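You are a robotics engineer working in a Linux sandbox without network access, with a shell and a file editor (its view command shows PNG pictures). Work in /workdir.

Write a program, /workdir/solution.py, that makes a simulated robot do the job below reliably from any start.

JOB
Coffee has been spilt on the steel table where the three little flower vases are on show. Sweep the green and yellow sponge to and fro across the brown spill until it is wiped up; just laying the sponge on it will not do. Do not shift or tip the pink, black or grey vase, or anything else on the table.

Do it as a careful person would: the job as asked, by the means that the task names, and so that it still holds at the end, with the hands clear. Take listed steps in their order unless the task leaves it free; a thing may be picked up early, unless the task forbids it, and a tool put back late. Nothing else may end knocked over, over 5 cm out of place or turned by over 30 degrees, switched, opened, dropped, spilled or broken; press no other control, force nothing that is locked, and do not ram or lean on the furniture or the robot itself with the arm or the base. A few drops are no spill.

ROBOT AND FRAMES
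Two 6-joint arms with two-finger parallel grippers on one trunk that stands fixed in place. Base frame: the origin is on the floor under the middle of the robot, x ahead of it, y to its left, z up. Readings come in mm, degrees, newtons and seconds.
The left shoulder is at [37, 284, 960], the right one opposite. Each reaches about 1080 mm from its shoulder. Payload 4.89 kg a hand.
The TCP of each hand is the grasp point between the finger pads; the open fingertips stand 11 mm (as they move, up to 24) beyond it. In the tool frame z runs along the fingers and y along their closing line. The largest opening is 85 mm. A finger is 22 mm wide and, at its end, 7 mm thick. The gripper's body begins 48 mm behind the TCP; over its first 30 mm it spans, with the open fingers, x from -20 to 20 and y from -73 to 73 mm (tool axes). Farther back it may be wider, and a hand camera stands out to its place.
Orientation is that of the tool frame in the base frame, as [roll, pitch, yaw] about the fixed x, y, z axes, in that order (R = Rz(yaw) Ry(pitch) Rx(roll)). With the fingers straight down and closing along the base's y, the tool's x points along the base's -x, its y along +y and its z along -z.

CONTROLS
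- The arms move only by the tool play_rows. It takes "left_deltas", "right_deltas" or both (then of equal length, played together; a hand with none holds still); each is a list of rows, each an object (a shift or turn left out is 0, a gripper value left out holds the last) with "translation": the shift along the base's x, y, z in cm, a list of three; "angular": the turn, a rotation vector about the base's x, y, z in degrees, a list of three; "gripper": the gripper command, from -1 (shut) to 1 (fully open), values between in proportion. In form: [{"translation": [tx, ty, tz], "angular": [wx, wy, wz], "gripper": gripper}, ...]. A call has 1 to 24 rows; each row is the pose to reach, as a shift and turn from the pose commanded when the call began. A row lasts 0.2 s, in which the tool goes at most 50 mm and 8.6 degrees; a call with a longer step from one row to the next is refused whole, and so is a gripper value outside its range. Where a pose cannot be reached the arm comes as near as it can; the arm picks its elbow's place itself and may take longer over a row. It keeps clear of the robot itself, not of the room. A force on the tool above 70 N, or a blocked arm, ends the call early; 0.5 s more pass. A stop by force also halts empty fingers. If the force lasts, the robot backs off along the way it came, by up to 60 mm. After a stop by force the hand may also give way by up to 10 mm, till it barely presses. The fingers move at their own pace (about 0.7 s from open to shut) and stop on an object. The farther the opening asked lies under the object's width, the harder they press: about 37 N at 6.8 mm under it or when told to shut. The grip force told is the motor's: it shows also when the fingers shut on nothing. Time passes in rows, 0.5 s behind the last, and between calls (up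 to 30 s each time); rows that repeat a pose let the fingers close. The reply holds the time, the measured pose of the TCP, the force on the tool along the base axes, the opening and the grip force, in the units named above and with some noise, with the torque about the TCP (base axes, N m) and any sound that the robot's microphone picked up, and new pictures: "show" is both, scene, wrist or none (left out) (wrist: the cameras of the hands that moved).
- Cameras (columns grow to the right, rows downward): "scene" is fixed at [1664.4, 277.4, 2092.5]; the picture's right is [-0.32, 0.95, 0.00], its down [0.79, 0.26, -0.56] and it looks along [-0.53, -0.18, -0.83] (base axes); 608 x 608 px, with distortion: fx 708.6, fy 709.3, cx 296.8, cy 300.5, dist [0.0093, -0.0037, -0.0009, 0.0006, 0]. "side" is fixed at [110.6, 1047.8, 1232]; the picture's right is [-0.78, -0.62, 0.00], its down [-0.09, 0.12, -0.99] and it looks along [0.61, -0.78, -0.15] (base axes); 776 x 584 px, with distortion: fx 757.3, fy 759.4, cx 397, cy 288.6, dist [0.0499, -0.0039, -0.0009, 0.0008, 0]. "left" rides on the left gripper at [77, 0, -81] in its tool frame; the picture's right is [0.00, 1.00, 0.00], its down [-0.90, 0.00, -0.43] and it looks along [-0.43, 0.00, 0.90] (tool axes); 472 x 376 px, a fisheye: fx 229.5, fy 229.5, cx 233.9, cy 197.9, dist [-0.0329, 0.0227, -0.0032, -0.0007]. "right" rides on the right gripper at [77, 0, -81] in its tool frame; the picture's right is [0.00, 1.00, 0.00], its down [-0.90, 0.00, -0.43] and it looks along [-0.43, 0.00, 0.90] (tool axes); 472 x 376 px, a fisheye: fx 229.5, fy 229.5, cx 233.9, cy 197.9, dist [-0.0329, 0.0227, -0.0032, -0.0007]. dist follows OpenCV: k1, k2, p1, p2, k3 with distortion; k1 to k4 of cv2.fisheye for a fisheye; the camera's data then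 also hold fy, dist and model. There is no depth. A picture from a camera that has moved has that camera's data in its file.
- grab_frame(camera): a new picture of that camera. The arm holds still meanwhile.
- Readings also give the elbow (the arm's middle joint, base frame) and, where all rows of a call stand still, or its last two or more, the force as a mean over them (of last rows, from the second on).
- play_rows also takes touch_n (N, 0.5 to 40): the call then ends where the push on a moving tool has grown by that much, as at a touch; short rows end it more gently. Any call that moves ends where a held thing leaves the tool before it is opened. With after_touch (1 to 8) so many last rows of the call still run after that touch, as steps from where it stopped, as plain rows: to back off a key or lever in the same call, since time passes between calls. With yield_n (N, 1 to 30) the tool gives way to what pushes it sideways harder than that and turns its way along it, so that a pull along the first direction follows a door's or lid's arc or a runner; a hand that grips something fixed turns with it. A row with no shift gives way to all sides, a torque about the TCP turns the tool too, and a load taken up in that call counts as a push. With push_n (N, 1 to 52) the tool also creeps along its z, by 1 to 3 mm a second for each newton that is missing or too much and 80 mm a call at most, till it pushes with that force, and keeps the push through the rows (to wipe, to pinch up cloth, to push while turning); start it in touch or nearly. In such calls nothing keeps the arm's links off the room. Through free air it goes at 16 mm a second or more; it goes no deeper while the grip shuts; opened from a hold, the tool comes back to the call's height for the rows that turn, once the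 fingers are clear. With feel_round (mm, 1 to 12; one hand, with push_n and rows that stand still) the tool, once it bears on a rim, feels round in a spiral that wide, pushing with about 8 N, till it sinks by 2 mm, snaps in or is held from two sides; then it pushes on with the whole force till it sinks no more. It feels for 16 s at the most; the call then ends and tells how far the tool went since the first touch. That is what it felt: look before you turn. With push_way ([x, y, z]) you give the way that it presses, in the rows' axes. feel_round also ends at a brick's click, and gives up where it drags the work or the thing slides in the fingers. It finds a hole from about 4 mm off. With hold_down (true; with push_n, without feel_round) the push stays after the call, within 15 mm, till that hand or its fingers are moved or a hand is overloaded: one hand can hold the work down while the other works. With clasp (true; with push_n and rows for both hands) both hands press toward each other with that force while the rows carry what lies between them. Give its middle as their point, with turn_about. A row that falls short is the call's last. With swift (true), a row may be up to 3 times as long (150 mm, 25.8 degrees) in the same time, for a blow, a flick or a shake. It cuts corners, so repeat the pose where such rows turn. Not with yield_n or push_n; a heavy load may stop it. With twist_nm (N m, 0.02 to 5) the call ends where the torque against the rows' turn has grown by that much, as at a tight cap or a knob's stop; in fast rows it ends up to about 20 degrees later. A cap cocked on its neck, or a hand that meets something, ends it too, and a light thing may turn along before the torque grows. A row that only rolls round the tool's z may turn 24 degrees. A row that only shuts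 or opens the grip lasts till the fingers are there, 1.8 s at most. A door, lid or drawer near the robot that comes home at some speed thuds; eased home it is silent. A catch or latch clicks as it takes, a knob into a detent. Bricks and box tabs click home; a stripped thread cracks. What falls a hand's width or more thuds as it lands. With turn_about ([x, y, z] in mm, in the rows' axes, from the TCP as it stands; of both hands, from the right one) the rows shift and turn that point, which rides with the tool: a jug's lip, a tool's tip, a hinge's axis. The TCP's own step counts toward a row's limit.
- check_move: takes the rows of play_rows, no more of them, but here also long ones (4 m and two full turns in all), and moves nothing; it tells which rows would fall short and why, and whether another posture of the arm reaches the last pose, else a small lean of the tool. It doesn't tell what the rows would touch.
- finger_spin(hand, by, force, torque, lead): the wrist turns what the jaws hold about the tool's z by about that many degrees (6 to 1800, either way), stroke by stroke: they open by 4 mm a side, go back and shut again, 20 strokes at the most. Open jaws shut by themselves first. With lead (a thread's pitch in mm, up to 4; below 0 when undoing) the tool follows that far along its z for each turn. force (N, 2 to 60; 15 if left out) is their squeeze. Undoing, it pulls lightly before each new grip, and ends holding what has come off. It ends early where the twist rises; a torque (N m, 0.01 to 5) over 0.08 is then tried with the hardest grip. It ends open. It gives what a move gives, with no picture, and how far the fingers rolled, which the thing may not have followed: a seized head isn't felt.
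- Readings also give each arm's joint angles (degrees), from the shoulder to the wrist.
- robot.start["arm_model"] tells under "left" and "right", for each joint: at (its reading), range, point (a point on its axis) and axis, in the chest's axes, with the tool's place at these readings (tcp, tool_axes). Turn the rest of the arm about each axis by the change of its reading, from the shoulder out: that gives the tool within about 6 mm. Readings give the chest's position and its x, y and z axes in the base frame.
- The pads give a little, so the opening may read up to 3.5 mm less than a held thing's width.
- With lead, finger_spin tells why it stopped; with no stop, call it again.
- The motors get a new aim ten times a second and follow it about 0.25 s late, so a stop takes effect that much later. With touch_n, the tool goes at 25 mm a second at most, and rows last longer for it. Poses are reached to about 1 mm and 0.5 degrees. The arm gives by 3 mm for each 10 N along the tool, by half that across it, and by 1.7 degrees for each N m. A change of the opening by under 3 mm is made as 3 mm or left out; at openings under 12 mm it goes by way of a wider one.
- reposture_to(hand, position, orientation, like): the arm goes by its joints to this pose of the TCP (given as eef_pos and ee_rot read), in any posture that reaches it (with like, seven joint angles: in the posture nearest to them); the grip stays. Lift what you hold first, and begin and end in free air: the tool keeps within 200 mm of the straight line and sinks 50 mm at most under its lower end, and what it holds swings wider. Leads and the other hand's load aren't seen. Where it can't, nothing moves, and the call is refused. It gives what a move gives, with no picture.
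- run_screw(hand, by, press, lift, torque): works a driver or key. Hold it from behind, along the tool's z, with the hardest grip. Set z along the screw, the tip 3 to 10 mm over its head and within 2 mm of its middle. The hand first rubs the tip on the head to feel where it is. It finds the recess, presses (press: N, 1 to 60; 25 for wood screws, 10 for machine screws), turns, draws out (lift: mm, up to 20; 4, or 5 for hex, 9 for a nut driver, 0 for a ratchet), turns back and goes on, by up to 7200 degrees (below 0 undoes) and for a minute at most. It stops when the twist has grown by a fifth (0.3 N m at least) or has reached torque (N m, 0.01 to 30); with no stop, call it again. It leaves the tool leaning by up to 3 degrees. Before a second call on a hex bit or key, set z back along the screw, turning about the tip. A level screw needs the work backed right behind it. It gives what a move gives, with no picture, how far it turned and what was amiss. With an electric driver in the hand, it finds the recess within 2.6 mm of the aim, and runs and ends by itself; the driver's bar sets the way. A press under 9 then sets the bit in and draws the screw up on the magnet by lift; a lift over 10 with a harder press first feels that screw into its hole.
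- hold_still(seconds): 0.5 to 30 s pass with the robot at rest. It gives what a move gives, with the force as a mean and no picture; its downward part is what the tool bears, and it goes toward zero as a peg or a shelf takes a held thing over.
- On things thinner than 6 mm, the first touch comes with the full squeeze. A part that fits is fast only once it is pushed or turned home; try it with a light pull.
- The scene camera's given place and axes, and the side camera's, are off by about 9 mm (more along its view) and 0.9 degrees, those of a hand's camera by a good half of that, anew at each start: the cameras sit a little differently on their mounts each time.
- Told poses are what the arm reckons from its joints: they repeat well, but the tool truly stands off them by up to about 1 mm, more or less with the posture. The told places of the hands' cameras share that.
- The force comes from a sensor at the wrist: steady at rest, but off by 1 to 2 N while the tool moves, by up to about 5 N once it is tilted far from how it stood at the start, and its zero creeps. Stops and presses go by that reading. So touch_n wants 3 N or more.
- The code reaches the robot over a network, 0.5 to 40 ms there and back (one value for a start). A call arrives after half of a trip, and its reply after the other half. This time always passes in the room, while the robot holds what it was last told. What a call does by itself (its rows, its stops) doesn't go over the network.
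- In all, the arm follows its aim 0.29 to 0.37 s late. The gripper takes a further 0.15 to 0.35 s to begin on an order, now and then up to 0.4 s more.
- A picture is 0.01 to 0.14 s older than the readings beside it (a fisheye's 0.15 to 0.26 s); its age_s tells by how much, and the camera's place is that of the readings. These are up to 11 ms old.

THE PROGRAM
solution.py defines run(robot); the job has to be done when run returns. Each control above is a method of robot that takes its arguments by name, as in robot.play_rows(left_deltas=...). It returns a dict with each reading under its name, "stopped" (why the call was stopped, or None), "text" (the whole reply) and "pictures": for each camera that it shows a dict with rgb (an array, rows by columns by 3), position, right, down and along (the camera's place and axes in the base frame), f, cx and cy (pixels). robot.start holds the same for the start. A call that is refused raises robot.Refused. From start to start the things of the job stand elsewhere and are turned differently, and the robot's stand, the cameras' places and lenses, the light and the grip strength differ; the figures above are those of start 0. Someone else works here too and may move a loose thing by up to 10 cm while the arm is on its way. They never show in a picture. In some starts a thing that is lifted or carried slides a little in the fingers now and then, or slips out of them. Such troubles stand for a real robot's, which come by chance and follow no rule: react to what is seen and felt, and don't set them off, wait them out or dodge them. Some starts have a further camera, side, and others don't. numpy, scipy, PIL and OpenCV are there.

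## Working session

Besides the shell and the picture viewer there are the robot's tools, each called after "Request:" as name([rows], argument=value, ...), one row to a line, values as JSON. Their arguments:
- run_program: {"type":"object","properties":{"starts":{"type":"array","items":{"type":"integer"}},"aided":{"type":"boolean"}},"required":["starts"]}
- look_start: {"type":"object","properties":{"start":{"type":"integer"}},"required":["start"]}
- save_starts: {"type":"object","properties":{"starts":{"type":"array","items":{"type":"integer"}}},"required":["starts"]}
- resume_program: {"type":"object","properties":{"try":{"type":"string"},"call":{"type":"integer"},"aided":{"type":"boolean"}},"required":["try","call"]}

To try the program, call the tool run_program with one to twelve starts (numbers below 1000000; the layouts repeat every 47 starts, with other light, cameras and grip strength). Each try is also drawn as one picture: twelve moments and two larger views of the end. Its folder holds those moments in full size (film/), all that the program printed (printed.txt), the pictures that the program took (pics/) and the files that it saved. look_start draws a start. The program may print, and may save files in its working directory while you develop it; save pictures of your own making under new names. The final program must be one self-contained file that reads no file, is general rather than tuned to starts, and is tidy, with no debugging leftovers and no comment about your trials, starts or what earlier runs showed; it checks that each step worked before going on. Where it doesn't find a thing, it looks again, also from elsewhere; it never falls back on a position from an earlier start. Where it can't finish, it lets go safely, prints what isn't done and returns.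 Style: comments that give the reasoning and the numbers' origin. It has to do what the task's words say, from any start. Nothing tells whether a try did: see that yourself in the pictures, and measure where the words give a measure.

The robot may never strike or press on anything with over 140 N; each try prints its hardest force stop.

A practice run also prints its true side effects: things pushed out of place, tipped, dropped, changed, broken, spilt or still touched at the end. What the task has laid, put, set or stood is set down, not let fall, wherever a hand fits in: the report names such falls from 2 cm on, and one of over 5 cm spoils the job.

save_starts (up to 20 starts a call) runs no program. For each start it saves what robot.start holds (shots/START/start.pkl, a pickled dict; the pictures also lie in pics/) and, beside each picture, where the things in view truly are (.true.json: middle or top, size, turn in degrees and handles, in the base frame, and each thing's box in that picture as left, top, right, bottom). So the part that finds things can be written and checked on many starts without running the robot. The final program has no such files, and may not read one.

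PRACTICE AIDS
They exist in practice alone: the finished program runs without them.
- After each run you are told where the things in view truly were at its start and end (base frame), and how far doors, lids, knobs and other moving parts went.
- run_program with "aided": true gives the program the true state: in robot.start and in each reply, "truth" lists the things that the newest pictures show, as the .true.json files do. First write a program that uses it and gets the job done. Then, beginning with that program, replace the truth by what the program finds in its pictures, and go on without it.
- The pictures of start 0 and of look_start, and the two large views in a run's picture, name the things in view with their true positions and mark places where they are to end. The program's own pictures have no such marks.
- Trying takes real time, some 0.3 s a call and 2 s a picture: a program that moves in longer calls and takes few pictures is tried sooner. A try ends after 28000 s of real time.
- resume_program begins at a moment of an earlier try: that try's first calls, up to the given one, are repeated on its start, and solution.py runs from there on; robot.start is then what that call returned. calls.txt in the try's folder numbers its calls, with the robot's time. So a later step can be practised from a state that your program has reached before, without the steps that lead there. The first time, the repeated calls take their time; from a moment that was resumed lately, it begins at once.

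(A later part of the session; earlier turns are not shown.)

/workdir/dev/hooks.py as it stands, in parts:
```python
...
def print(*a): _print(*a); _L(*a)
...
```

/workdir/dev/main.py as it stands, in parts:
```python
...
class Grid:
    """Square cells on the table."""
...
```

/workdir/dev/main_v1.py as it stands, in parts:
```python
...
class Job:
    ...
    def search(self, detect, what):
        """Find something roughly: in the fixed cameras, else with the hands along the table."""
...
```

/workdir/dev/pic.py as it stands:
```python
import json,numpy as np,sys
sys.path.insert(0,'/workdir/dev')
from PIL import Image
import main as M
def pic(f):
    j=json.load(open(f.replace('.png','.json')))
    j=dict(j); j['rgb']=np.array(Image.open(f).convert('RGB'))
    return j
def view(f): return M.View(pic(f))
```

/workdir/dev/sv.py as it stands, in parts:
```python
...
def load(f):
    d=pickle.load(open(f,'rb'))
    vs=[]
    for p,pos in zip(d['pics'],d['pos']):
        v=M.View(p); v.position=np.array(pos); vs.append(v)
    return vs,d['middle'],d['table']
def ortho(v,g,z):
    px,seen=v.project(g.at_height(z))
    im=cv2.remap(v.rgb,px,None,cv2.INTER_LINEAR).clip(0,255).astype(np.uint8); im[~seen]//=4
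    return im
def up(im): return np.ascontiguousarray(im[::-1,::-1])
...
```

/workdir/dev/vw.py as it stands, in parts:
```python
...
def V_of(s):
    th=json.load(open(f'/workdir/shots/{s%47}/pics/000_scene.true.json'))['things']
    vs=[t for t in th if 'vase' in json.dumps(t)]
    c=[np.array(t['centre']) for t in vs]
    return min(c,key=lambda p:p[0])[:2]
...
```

View /tmp/a.png

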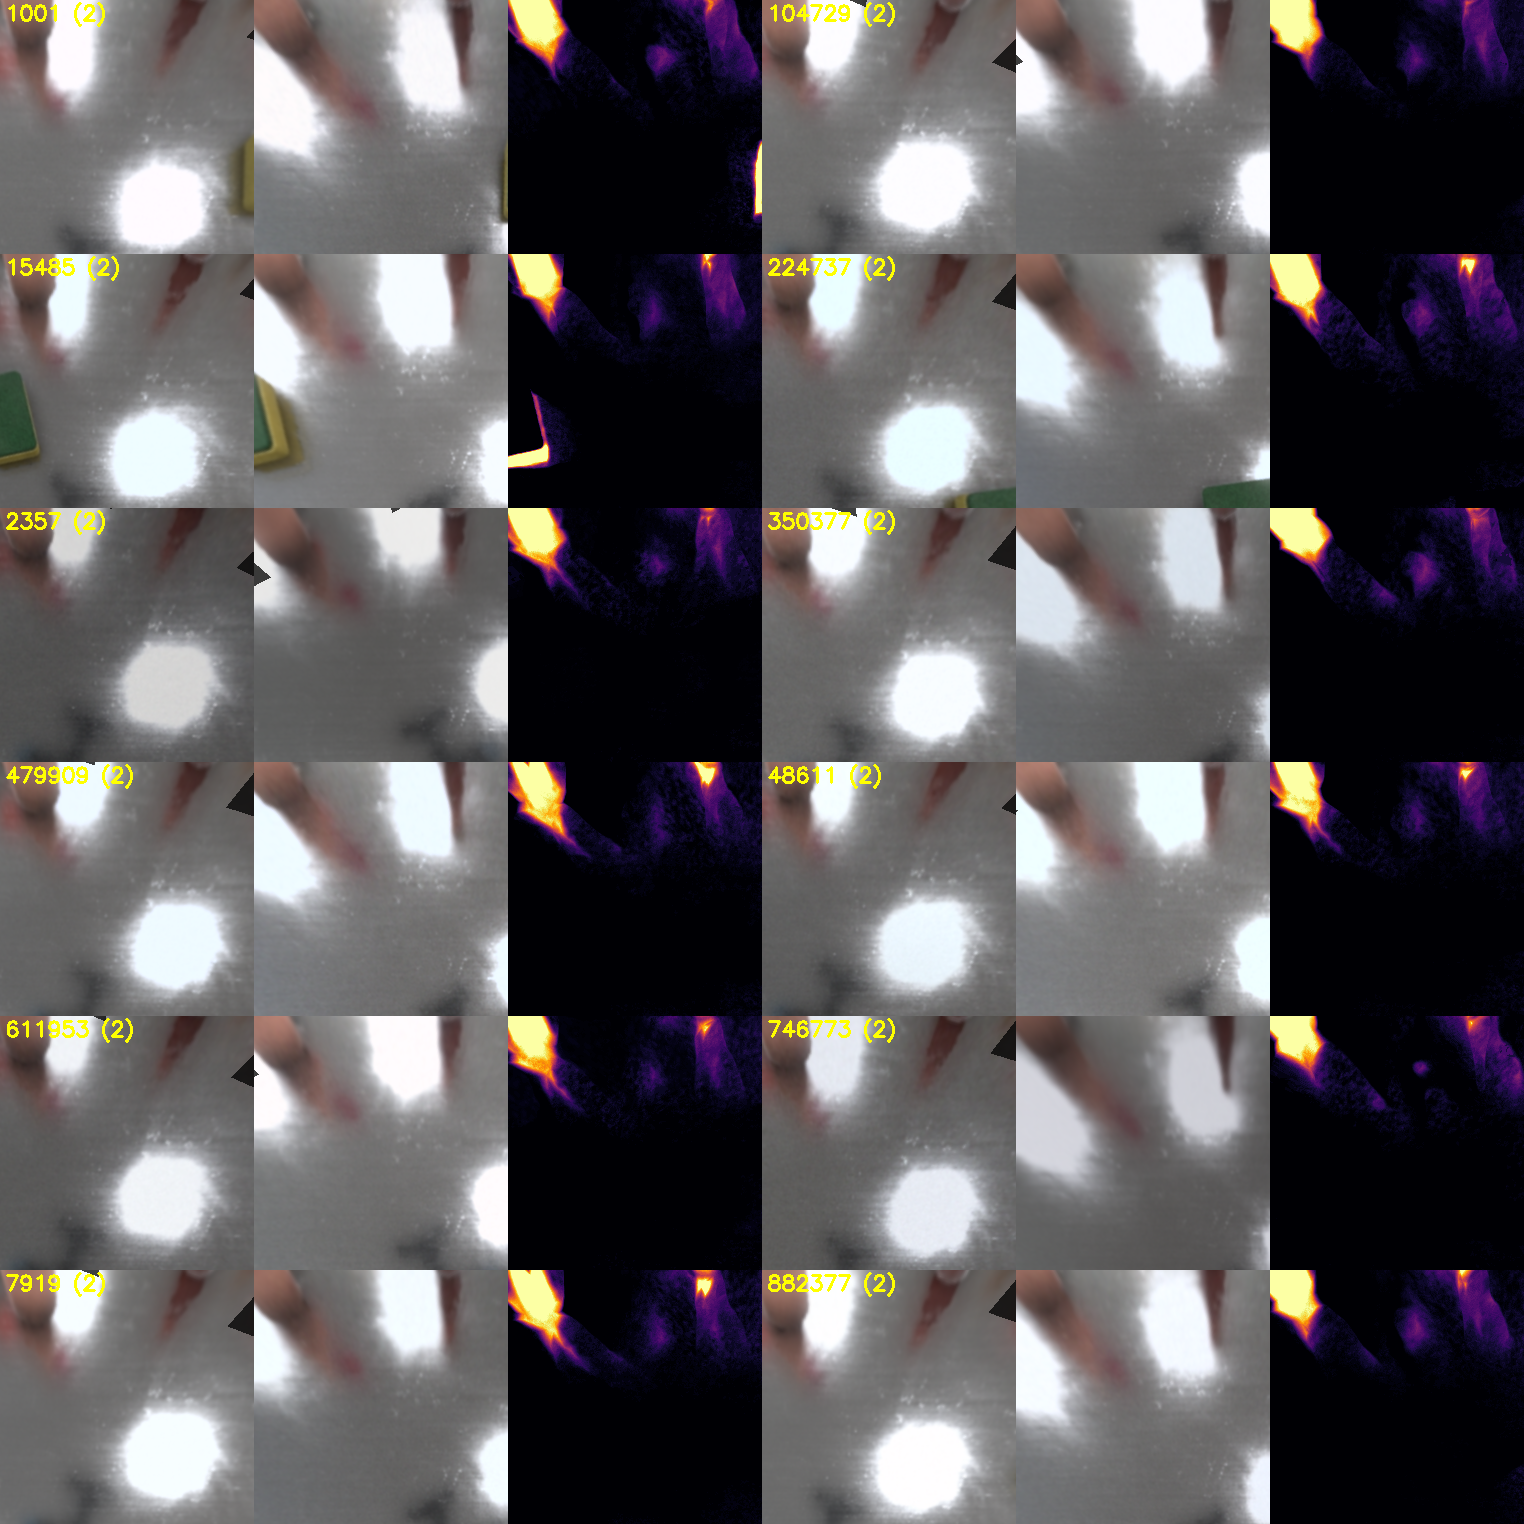

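View /tmp/b.png

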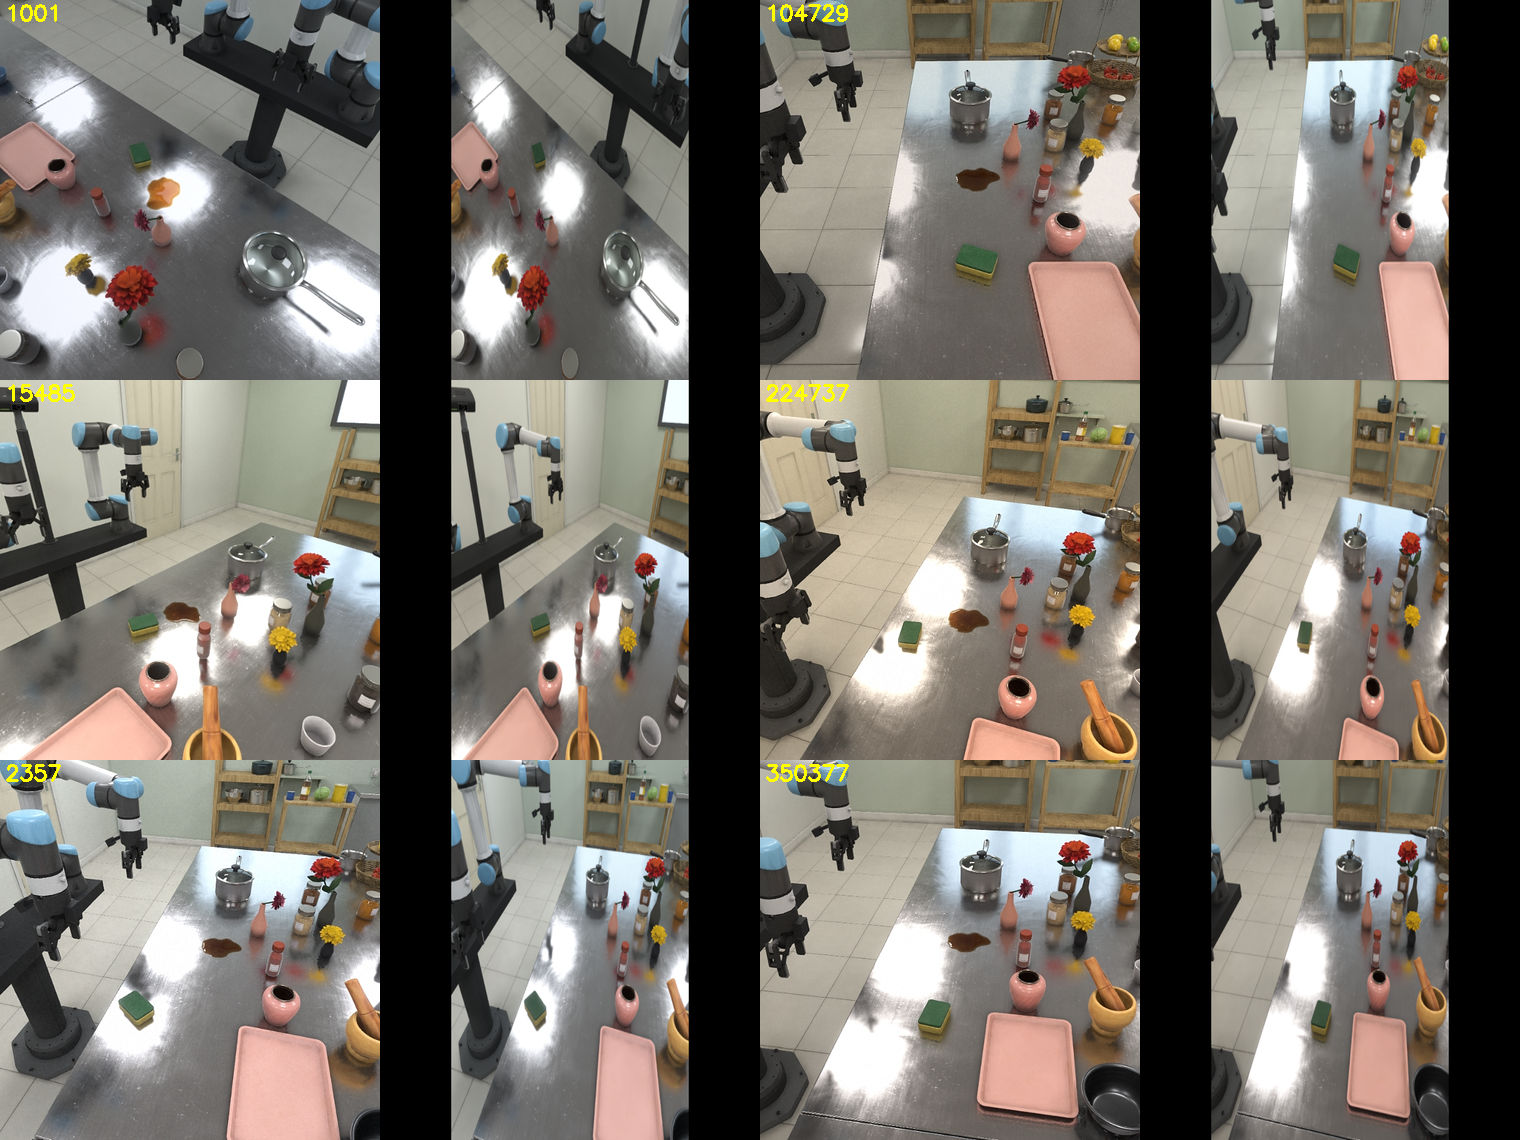

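View /tmp/c.png

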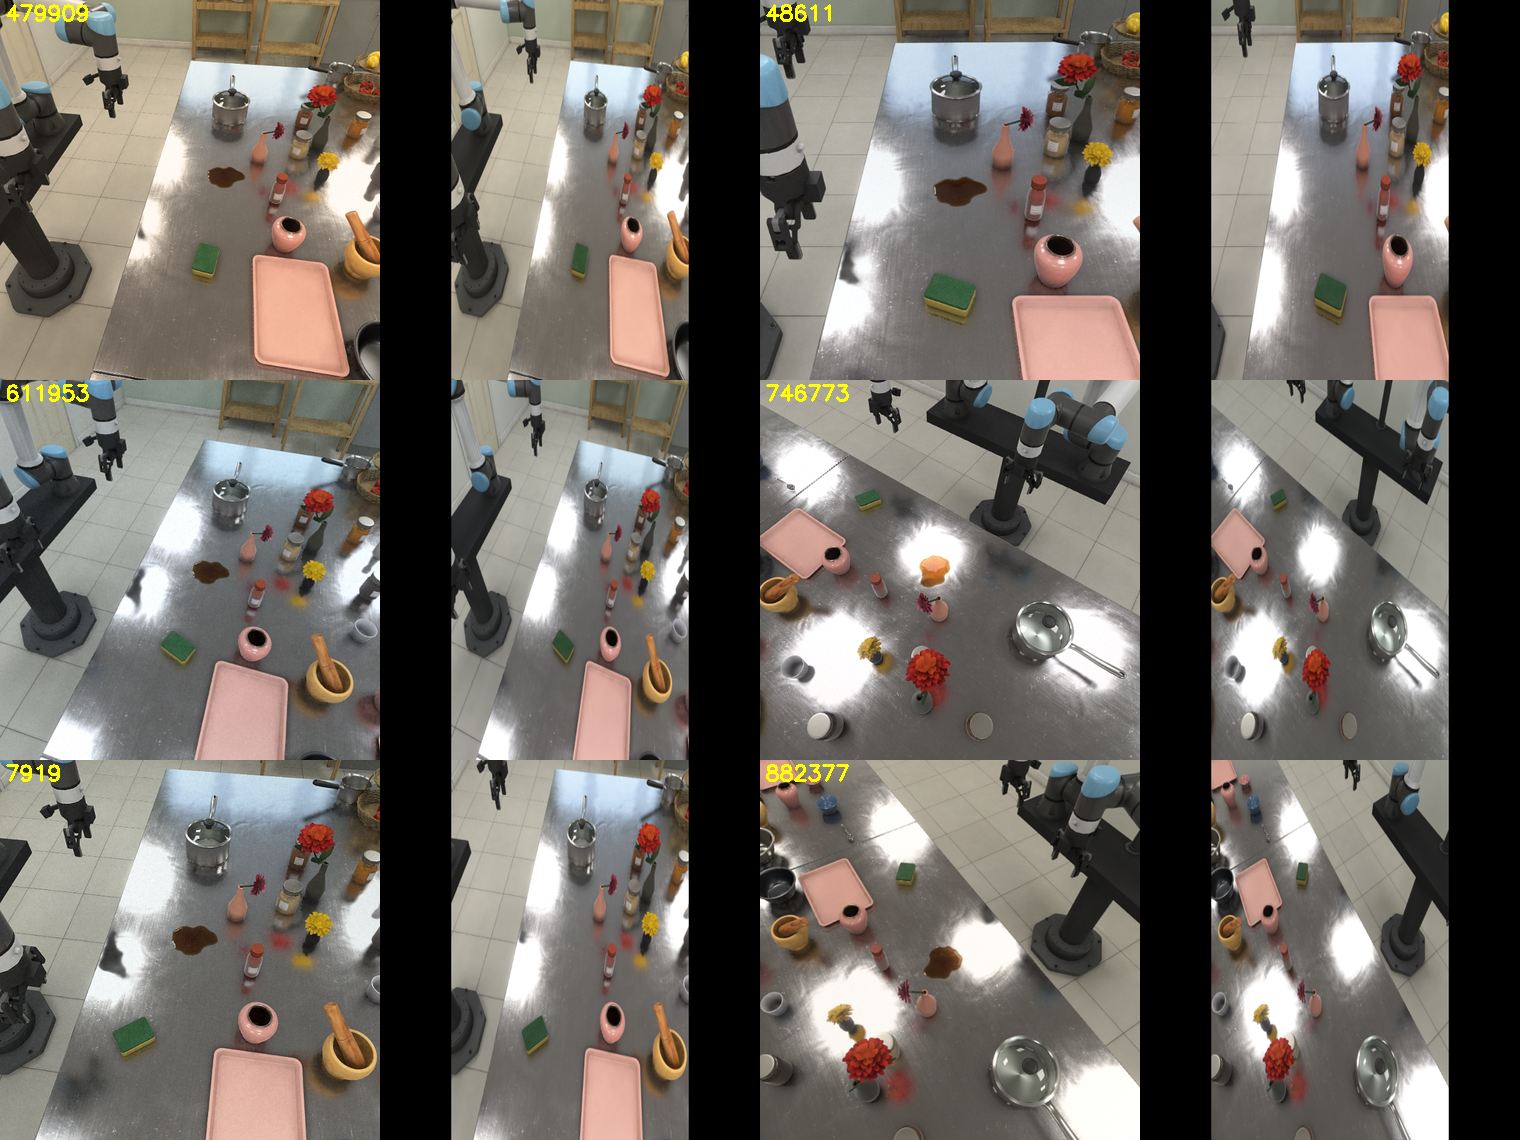

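```bash
cd /workdir/dev; cat > tip.py <<'E'
from vw import *
import pic as P
rows=[]
for d in sys.argv[2:]:
    s=int(re.search(r'start(\d+)',d).group(1)); V=V_of(s)
    allp=[f for f in sorted(glob.glob(d+'/pics/*.png')) if f.endswith(('left.png','right.png'))][2:]
    hi=[json.load(open(f[:-3]+'json'))['position'][2]>1085 for f in allp]
    idx=[i for i in range(len(allp)-3) if all(hi[i:i+4]) and [f[-8:-4] for f in allp[i:i+4]]==['left','left','ight','ight']]
    fs=[allp[idx[0]+2]]+allp[idx[-1]:]
    g=M.Grid(V+(-150,-260),V+(70,-40),1.0); t=[]
    for f in fs:
        v=P.view(f)
        if v.position[2]<1085 or len(t)==7: continue
        im=ortho(v,g,850).astype(np.float32); grey=im.mean(2,keepdims=True)
        im=np.clip(grey*0.8+(im-grey)*4,0,255).astype(np.uint8); im=np.ascontiguousarray(im)
        p=(V+(-38,-154)-g.low); cv2.circle(im,(int(p[1]),int(p[0])),25,(0,255,0),1); t.append(up(im))
    t+= [np.zeros_like(t[0])]*(7-len(t)); rows.append(np.hstack(t))
Image.fromarray(np.vstack(rows)).save(sys.argv[1])
E
python tip.py /tmp/a.png ../runs/015_start1001 ../runs/015_start350377 ../runs/015_start224737 ../runs/015_start15485 ../runs/015_start746773
```

```text
(no output)
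```

View /tmp/a.png

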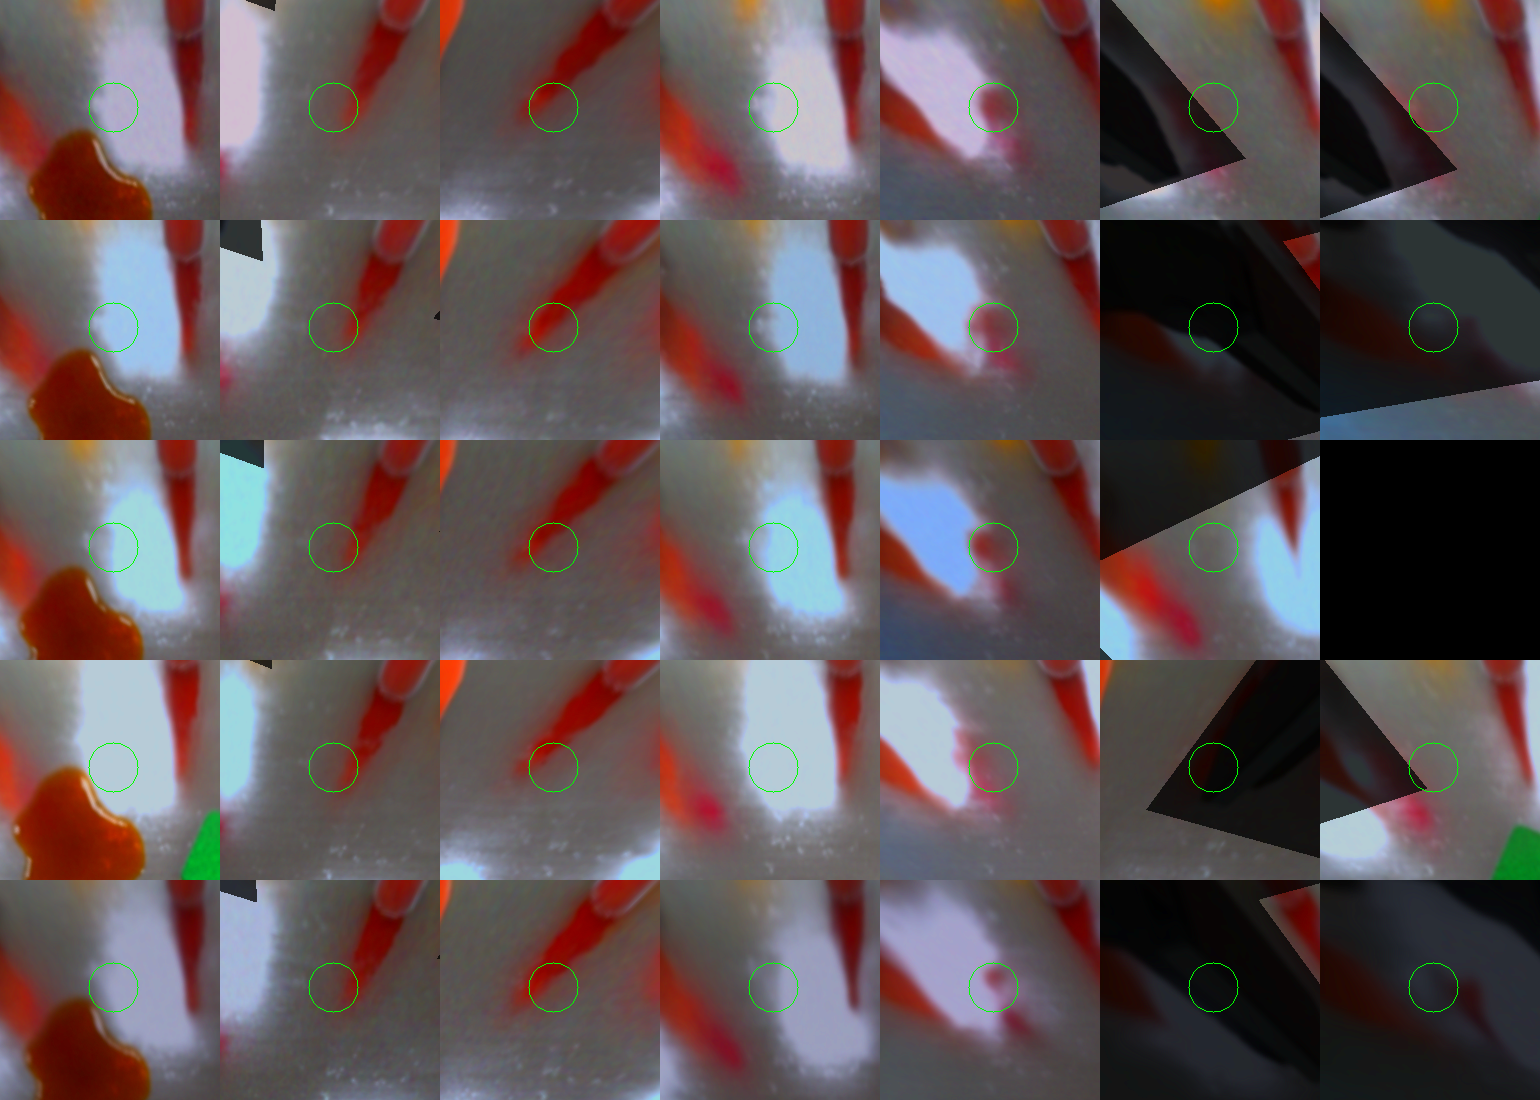

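```bash
python - <<'E'
import random
random.seed(5)
done={s%47 for s in [1001, 2357, 7919, 15485, 48611, 104729, 224737, 350377, 479909, 611953, 746773, 882377]}
rest=[l for l in range(47) if l not in done]; print(len(done),len(rest))
hard=[1,28,31,35,44]; rest=hard+[l for l in rest if l not in hard]
S=[l+47*random.randrange(10,21000) for l in rest]
for i in range(0,len(S),12): print(S[i:i+12])
E
```

```text
9 38
[959788, 393888, 552657, 816801, 45164, 717549, 383992, 80326, 242007, 174798, 573030, 722868]
[380192, 586852, 837880, 157509, 884367, 384476, 20650, 334235, 629067, 430916, 280893, 600261]
[246258, 111275, 214206, 952155, 951406, 685575, 195601, 204157, 3234, 8688, 323072, 332332]
[255911, 256900]
```

Request:
run_program(starts=[959788,393888,552657,816801,45164,717549,383992,80326,242007,174798,573030,722868])

```text
start 959788: the program ran to its end; ended at 199 s after 112 calls; force stops 0; side effects: none; picture: runs/016_start959788/film.png
truly, at the start (base frame, mm): sponge middle [1062.0, -76.0, 866.0]; bud vase middle [1133.0, 150.0, 917.0], turned 0.0 degrees; bud vase middle [1377.0, 70.0, 892.0], turned 0.0 degrees; bud vase middle [1396.0, 280.0, 925.0], turned 0.0 degrees
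truly, at the end (base frame, mm): sponge middle [1068.0, -73.0, 866.0]; bud vase middle [1133.0, 150.0, 917.0], turned 0.0 degrees; bud vase middle [1377.0, 70.0, 892.0], turned 0.0 degrees; bud vase middle [1396.0, 280.0, 925.0], turned 0.0 degrees
coffee seen: 15914 mm2
coffee seen: 0 mm2
the coffee is wiped up
the sponge lies in its place
the hands are clear

start 393888: the program ran to its end; ended at 188 s after 98 calls; force stops 0; side effects: none; picture: runs/016_start393888/film.png
truly, at the start (base frame, mm): sponge middle [1019.0, -64.0, 866.0]; bud vase middle [1083.0, 250.0, 917.0], turned 0.0 degrees; bud vase middle [1327.0, 170.0, 892.0], turned 0.0 degrees; bud vase middle [1346.0, 380.0, 925.0], turned 0.0 degrees
truly, at the end (base frame, mm): sponge middle [1020.0, -69.0, 866.0]; bud vase middle [1083.0, 250.0, 917.0], turned 0.0 degrees; bud vase middle [1327.0, 170.0, 892.0], turned 0.0 degrees; bud vase middle [1346.0, 380.0, 925.0], turned 0.0 degrees
coffee seen: 13745 mm2
coffee seen: 0 mm2
the coffee is wiped up
the sponge lies in its place
the hands are clear

start 552657: the program ran to its end; ended at 203 s after 112 calls; force stops 0; side effects: none; picture: runs/016_start552657/film.png
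truly, at the start (base frame, mm): sponge middle [1010.0, -177.0, 866.0]; bud vase middle [1083.0, 200.0, 917.0], turned 0.0 degrees; bud vase middle [1327.0, 120.0, 892.0], turned 0.0 degrees; bud vase middle [1346.0, 330.0, 925.0], turned 0.0 degrees
truly, at the end (base frame, mm): sponge middle [1017.0, -174.0, 866.0]; bud vase middle [1083.0, 200.0, 917.0], turned 0.0 degrees; bud vase middle [1327.0, 120.0, 892.0], turned 0.0 degrees; bud vase middle [1346.0, 330.0, 925.0], turned 0.0 degrees
coffee seen: 14738 mm2
coffee seen: 0 mm2
the coffee is wiped up
the sponge lies in its place
the hands are clear

start 816801: the program ran to its end; ended at 189 s after 102 calls; force stops 0; side effects: none; picture: runs/016_start816801/film.png
truly, at the start (base frame, mm): sponge middle [987.0, -14.0, 866.0]; bud vase middle [1083.0, 250.0, 917.0], turned 0.0 degrees; bud vase middle [1327.0, 170.0, 892.0], turned 0.0 degrees; bud vase middle [1346.0, 380.0, 925.0], turned 0.0 degrees; saucepan lid middle [950.0, 567.0, 965.0], turned 90.0 degrees
truly, at the end (base frame, mm): sponge middle [997.0, -4.0, 866.0]; bud vase middle [1083.0, 250.0, 917.0], turned 0.0 degrees; bud vase middle [1327.0, 170.0, 892.0], turned 0.0 degrees; bud vase middle [1346.0, 380.0, 925.0], turned 0.0 degrees
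coffee seen: 15692 mm2
coffee seen: 0 mm2
the coffee is wiped up
the sponge lies in its place
the hands are clear

start 45164: the program ran to its end; ended at 200 s after 107 calls; force stops 0; side effects: none; picture: runs/016_start45164/film.png
truly, at the start (base frame, mm): sponge middle [834.0, -274.0, 866.0]; bud vase middle [1083.0, 250.0, 917.0], turned 0.0 degrees; bud vase middle [1327.0, 170.0, 892.0], turned 0.0 degrees; bud vase middle [1346.0, 380.0, 925.0], turned 0.0 degrees
truly, at the end (base frame, mm): sponge middle [835.0, -277.0, 866.0]; bud vase middle [1083.0, 250.0, 917.0], turned 0.0 degrees; bud vase middle [1327.0, 170.0, 892.0], turned 0.0 degrees; bud vase middle [1346.0, 380.0, 925.0], turned 0.0 degrees
coffee seen: 13223 mm2
coffee seen: 0 mm2
the coffee is wiped up
the sponge lies in its place
the hands are clear

start 717549: the program ran to its end; ended at 189 s after 107 calls; force stops 0; side effects: none; picture: runs/016_start717549/film.png
truly, at the start (base frame, mm): sponge middle [750.0, -270.0, 866.0]; bud vase middle [1033.0, 200.0, 917.0], turned 0.0 degrees; bud vase middle [1277.0, 120.0, 892.0], turned 0.0 degrees; bud vase middle [1296.0, 330.0, 925.0], turned 0.0 degrees
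truly, at the end (base frame, mm): sponge middle [750.0, -269.0, 866.0]; bud vase middle [1033.0, 200.0, 917.0], turned 0.0 degrees; bud vase middle [1277.0, 120.0, 892.0], turned 0.0 degrees; bud vase middle [1296.0, 330.0, 925.0], turned 0.0 degrees; saucepan lid middle [900.0, 517.0, 965.0], turned 90.0 degrees
coffee seen: 13716 mm2
coffee seen: 0 mm2
the coffee is wiped up
the sponge lies in its place
the hands are clear

start 383992: the program ran to its end; ended at 152 s after 79 calls; force stops 0; side effects: none; picture: runs/016_start383992/film.png
truly, at the start (base frame, mm): sponge middle [839.0, -160.0, 866.0]; bud vase middle [1133.0, 200.0, 917.0], turned 0.0 degrees; bud vase middle [1377.0, 120.0, 892.0], turned 0.0 degrees; bud vase middle [1396.0, 330.0, 925.0], turned 0.0 degrees
truly, at the end (base frame, mm): sponge middle [837.0, -157.0, 866.0]; bud vase middle [1133.0, 200.0, 917.0], turned 0.0 degrees; bud vase middle [1377.0, 120.0, 892.0], turned 0.0 degrees; bud vase middle [1396.0, 330.0, 925.0], turned 0.0 degrees
coffee seen: 12816 mm2
coffee seen: 0 mm2
the coffee is wiped up
the sponge lies in its place
the hands are clear

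start 80326: the program ran to its end; ended at 183 s after 103 calls; force stops 0; side effects: none; picture: runs/016_start80326/film.png
truly, at the start (base frame, mm): sponge middle [936.0, -105.0, 866.0]; bud vase middle [1083.0, 200.0, 917.0], turned 0.0 degrees; bud vase middle [1327.0, 120.0, 892.0], turned 0.0 degrees; bud vase middle [1346.0, 330.0, 925.0], turned 0.0 degrees
truly, at the end (base frame, mm): sponge middle [935.0, -107.0, 866.0]; bud vase middle [1083.0, 200.0, 917.0], turned 0.0 degrees; bud vase middle [1327.0, 120.0, 892.0], turned 0.0 degrees; bud vase middle [1346.0, 330.0, 925.0], turned 0.0 degrees
coffee seen: 13514 mm2
coffee seen: 0 mm2
the coffee is wiped up
the sponge lies in its place
the hands are clear

start 242007: the program ran to its end; ended at 193 s after 106 calls; force stops 0; side effects: none; picture: runs/016_start242007/film.png
truly, at the start (base frame, mm): sponge middle [838.0, -366.0, 866.0]; bud vase middle [1033.0, 150.0, 917.0], turned 0.0 degrees; bud vase middle [1277.0, 70.0, 892.0], turned 0.0 degrees; bud vase middle [1296.0, 280.0, 925.0], turned 0.0 degrees
truly, at the end (base frame, mm): sponge middle [836.0, -367.0, 866.0]; bud vase middle [1033.0, 150.0, 917.0], turned 0.0 degrees; bud vase middle [1277.0, 70.0, 892.0], turned 0.0 degrees; bud vase middle [1296.0, 280.0, 925.0], turned 0.0 degrees; saucepan lid middle [900.0, 467.0, 965.0], turned 90.0 degrees; saucepan middle [900.0, 550.0, 899.0], turned 90.0 degrees
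coffee seen: 13246 mm2
coffee seen: 0 mm2
the coffee is wiped up
the sponge lies in its place
the hands are clear

start 174798: the program ran to its end; ended at 146 s after 78 calls; force stops 0; side effects: none; picture: runs/016_start174798/film.png
truly, at the start (base frame, mm): sponge middle [728.0, -372.0, 866.0]; bud vase middle [1083.0, 150.0, 917.0], turned 0.0 degrees; bud vase middle [1327.0, 70.0, 892.0], turned 0.0 degrees; bud vase middle [1346.0, 280.0, 925.0], turned 0.0 degrees
truly, at the end (base frame, mm): sponge middle [730.0, -373.0, 866.0]; bud vase middle [1083.0, 150.0, 917.0], turned 0.0 degrees; bud vase middle [1327.0, 70.0, 892.0], turned 0.0 degrees; bud vase middle [1346.0, 280.0, 925.0], turned 0.0 degrees
coffee seen: 13448 mm2
coffee seen: 0 mm2
the coffee is wiped up
the sponge lies in its place
the hands are clear

start 573030: the program ran to its end; ended at 163 s after 84 calls; force stops 0; side effects: none; picture: runs/016_start573030/film.png
truly, at the start (base frame, mm): sponge middle [853.0, -271.0, 866.0]; bud vase middle [1033.0, 250.0, 917.0], turned 0.0 degrees; bud vase middle [1277.0, 170.0, 892.0], turned 0.0 degrees; bud vase middle [1296.0, 380.0, 925.0], turned 0.0 degrees
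truly, at the end (base frame, mm): sponge middle [857.0, -273.0, 866.0]; bud vase middle [1033.0, 250.0, 917.0], turned 0.0 degrees; bud vase middle [1277.0, 170.0, 892.0], turned 0.0 degrees; bud vase middle [1296.0, 380.0, 925.0], turned 0.0 degrees; saucepan lid middle [900.0, 567.0, 965.0], turned 90.0 degrees
coffee seen: 13820 mm2
coffee seen: 0 mm2
the coffee is wiped up
the sponge lies in its place
the hands are clear

start 722868: the program ran to its end; ended at 196 s after 106 calls; force stops 0; side effects: none; picture: runs/016_start722868/film.png
truly, at the start (base frame, mm): sponge middle [799.0, 119.0, 866.0]; bud vase middle [1083.0, 250.0, 917.0], turned 0.0 degrees; bud vase middle [1327.0, 170.0, 892.0], turned 0.0 degrees; bud vase middle [1346.0, 380.0, 925.0], turned 0.0 degrees; saucepan lid middle [950.0, 567.0, 965.0], turned 90.0 degrees
truly, at the end (base frame, mm): sponge middle [795.0, 116.0, 866.0]; bud vase middle [1083.0, 250.0, 917.0], turned 0.0 degrees; bud vase middle [1327.0, 170.0, 892.0], turned 0.0 degrees; bud vase middle [1346.0, 380.0, 925.0], turned 0.0 degrees
coffee seen: 16407 mm2
coffee seen: 0 mm2
the coffee is wiped up
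the sponge lies in its place
the hands are clear
```

```bash
cd /workdir/dev; python after.py /tmp/a.png ../runs/016_*
```

```text
(no output)
```

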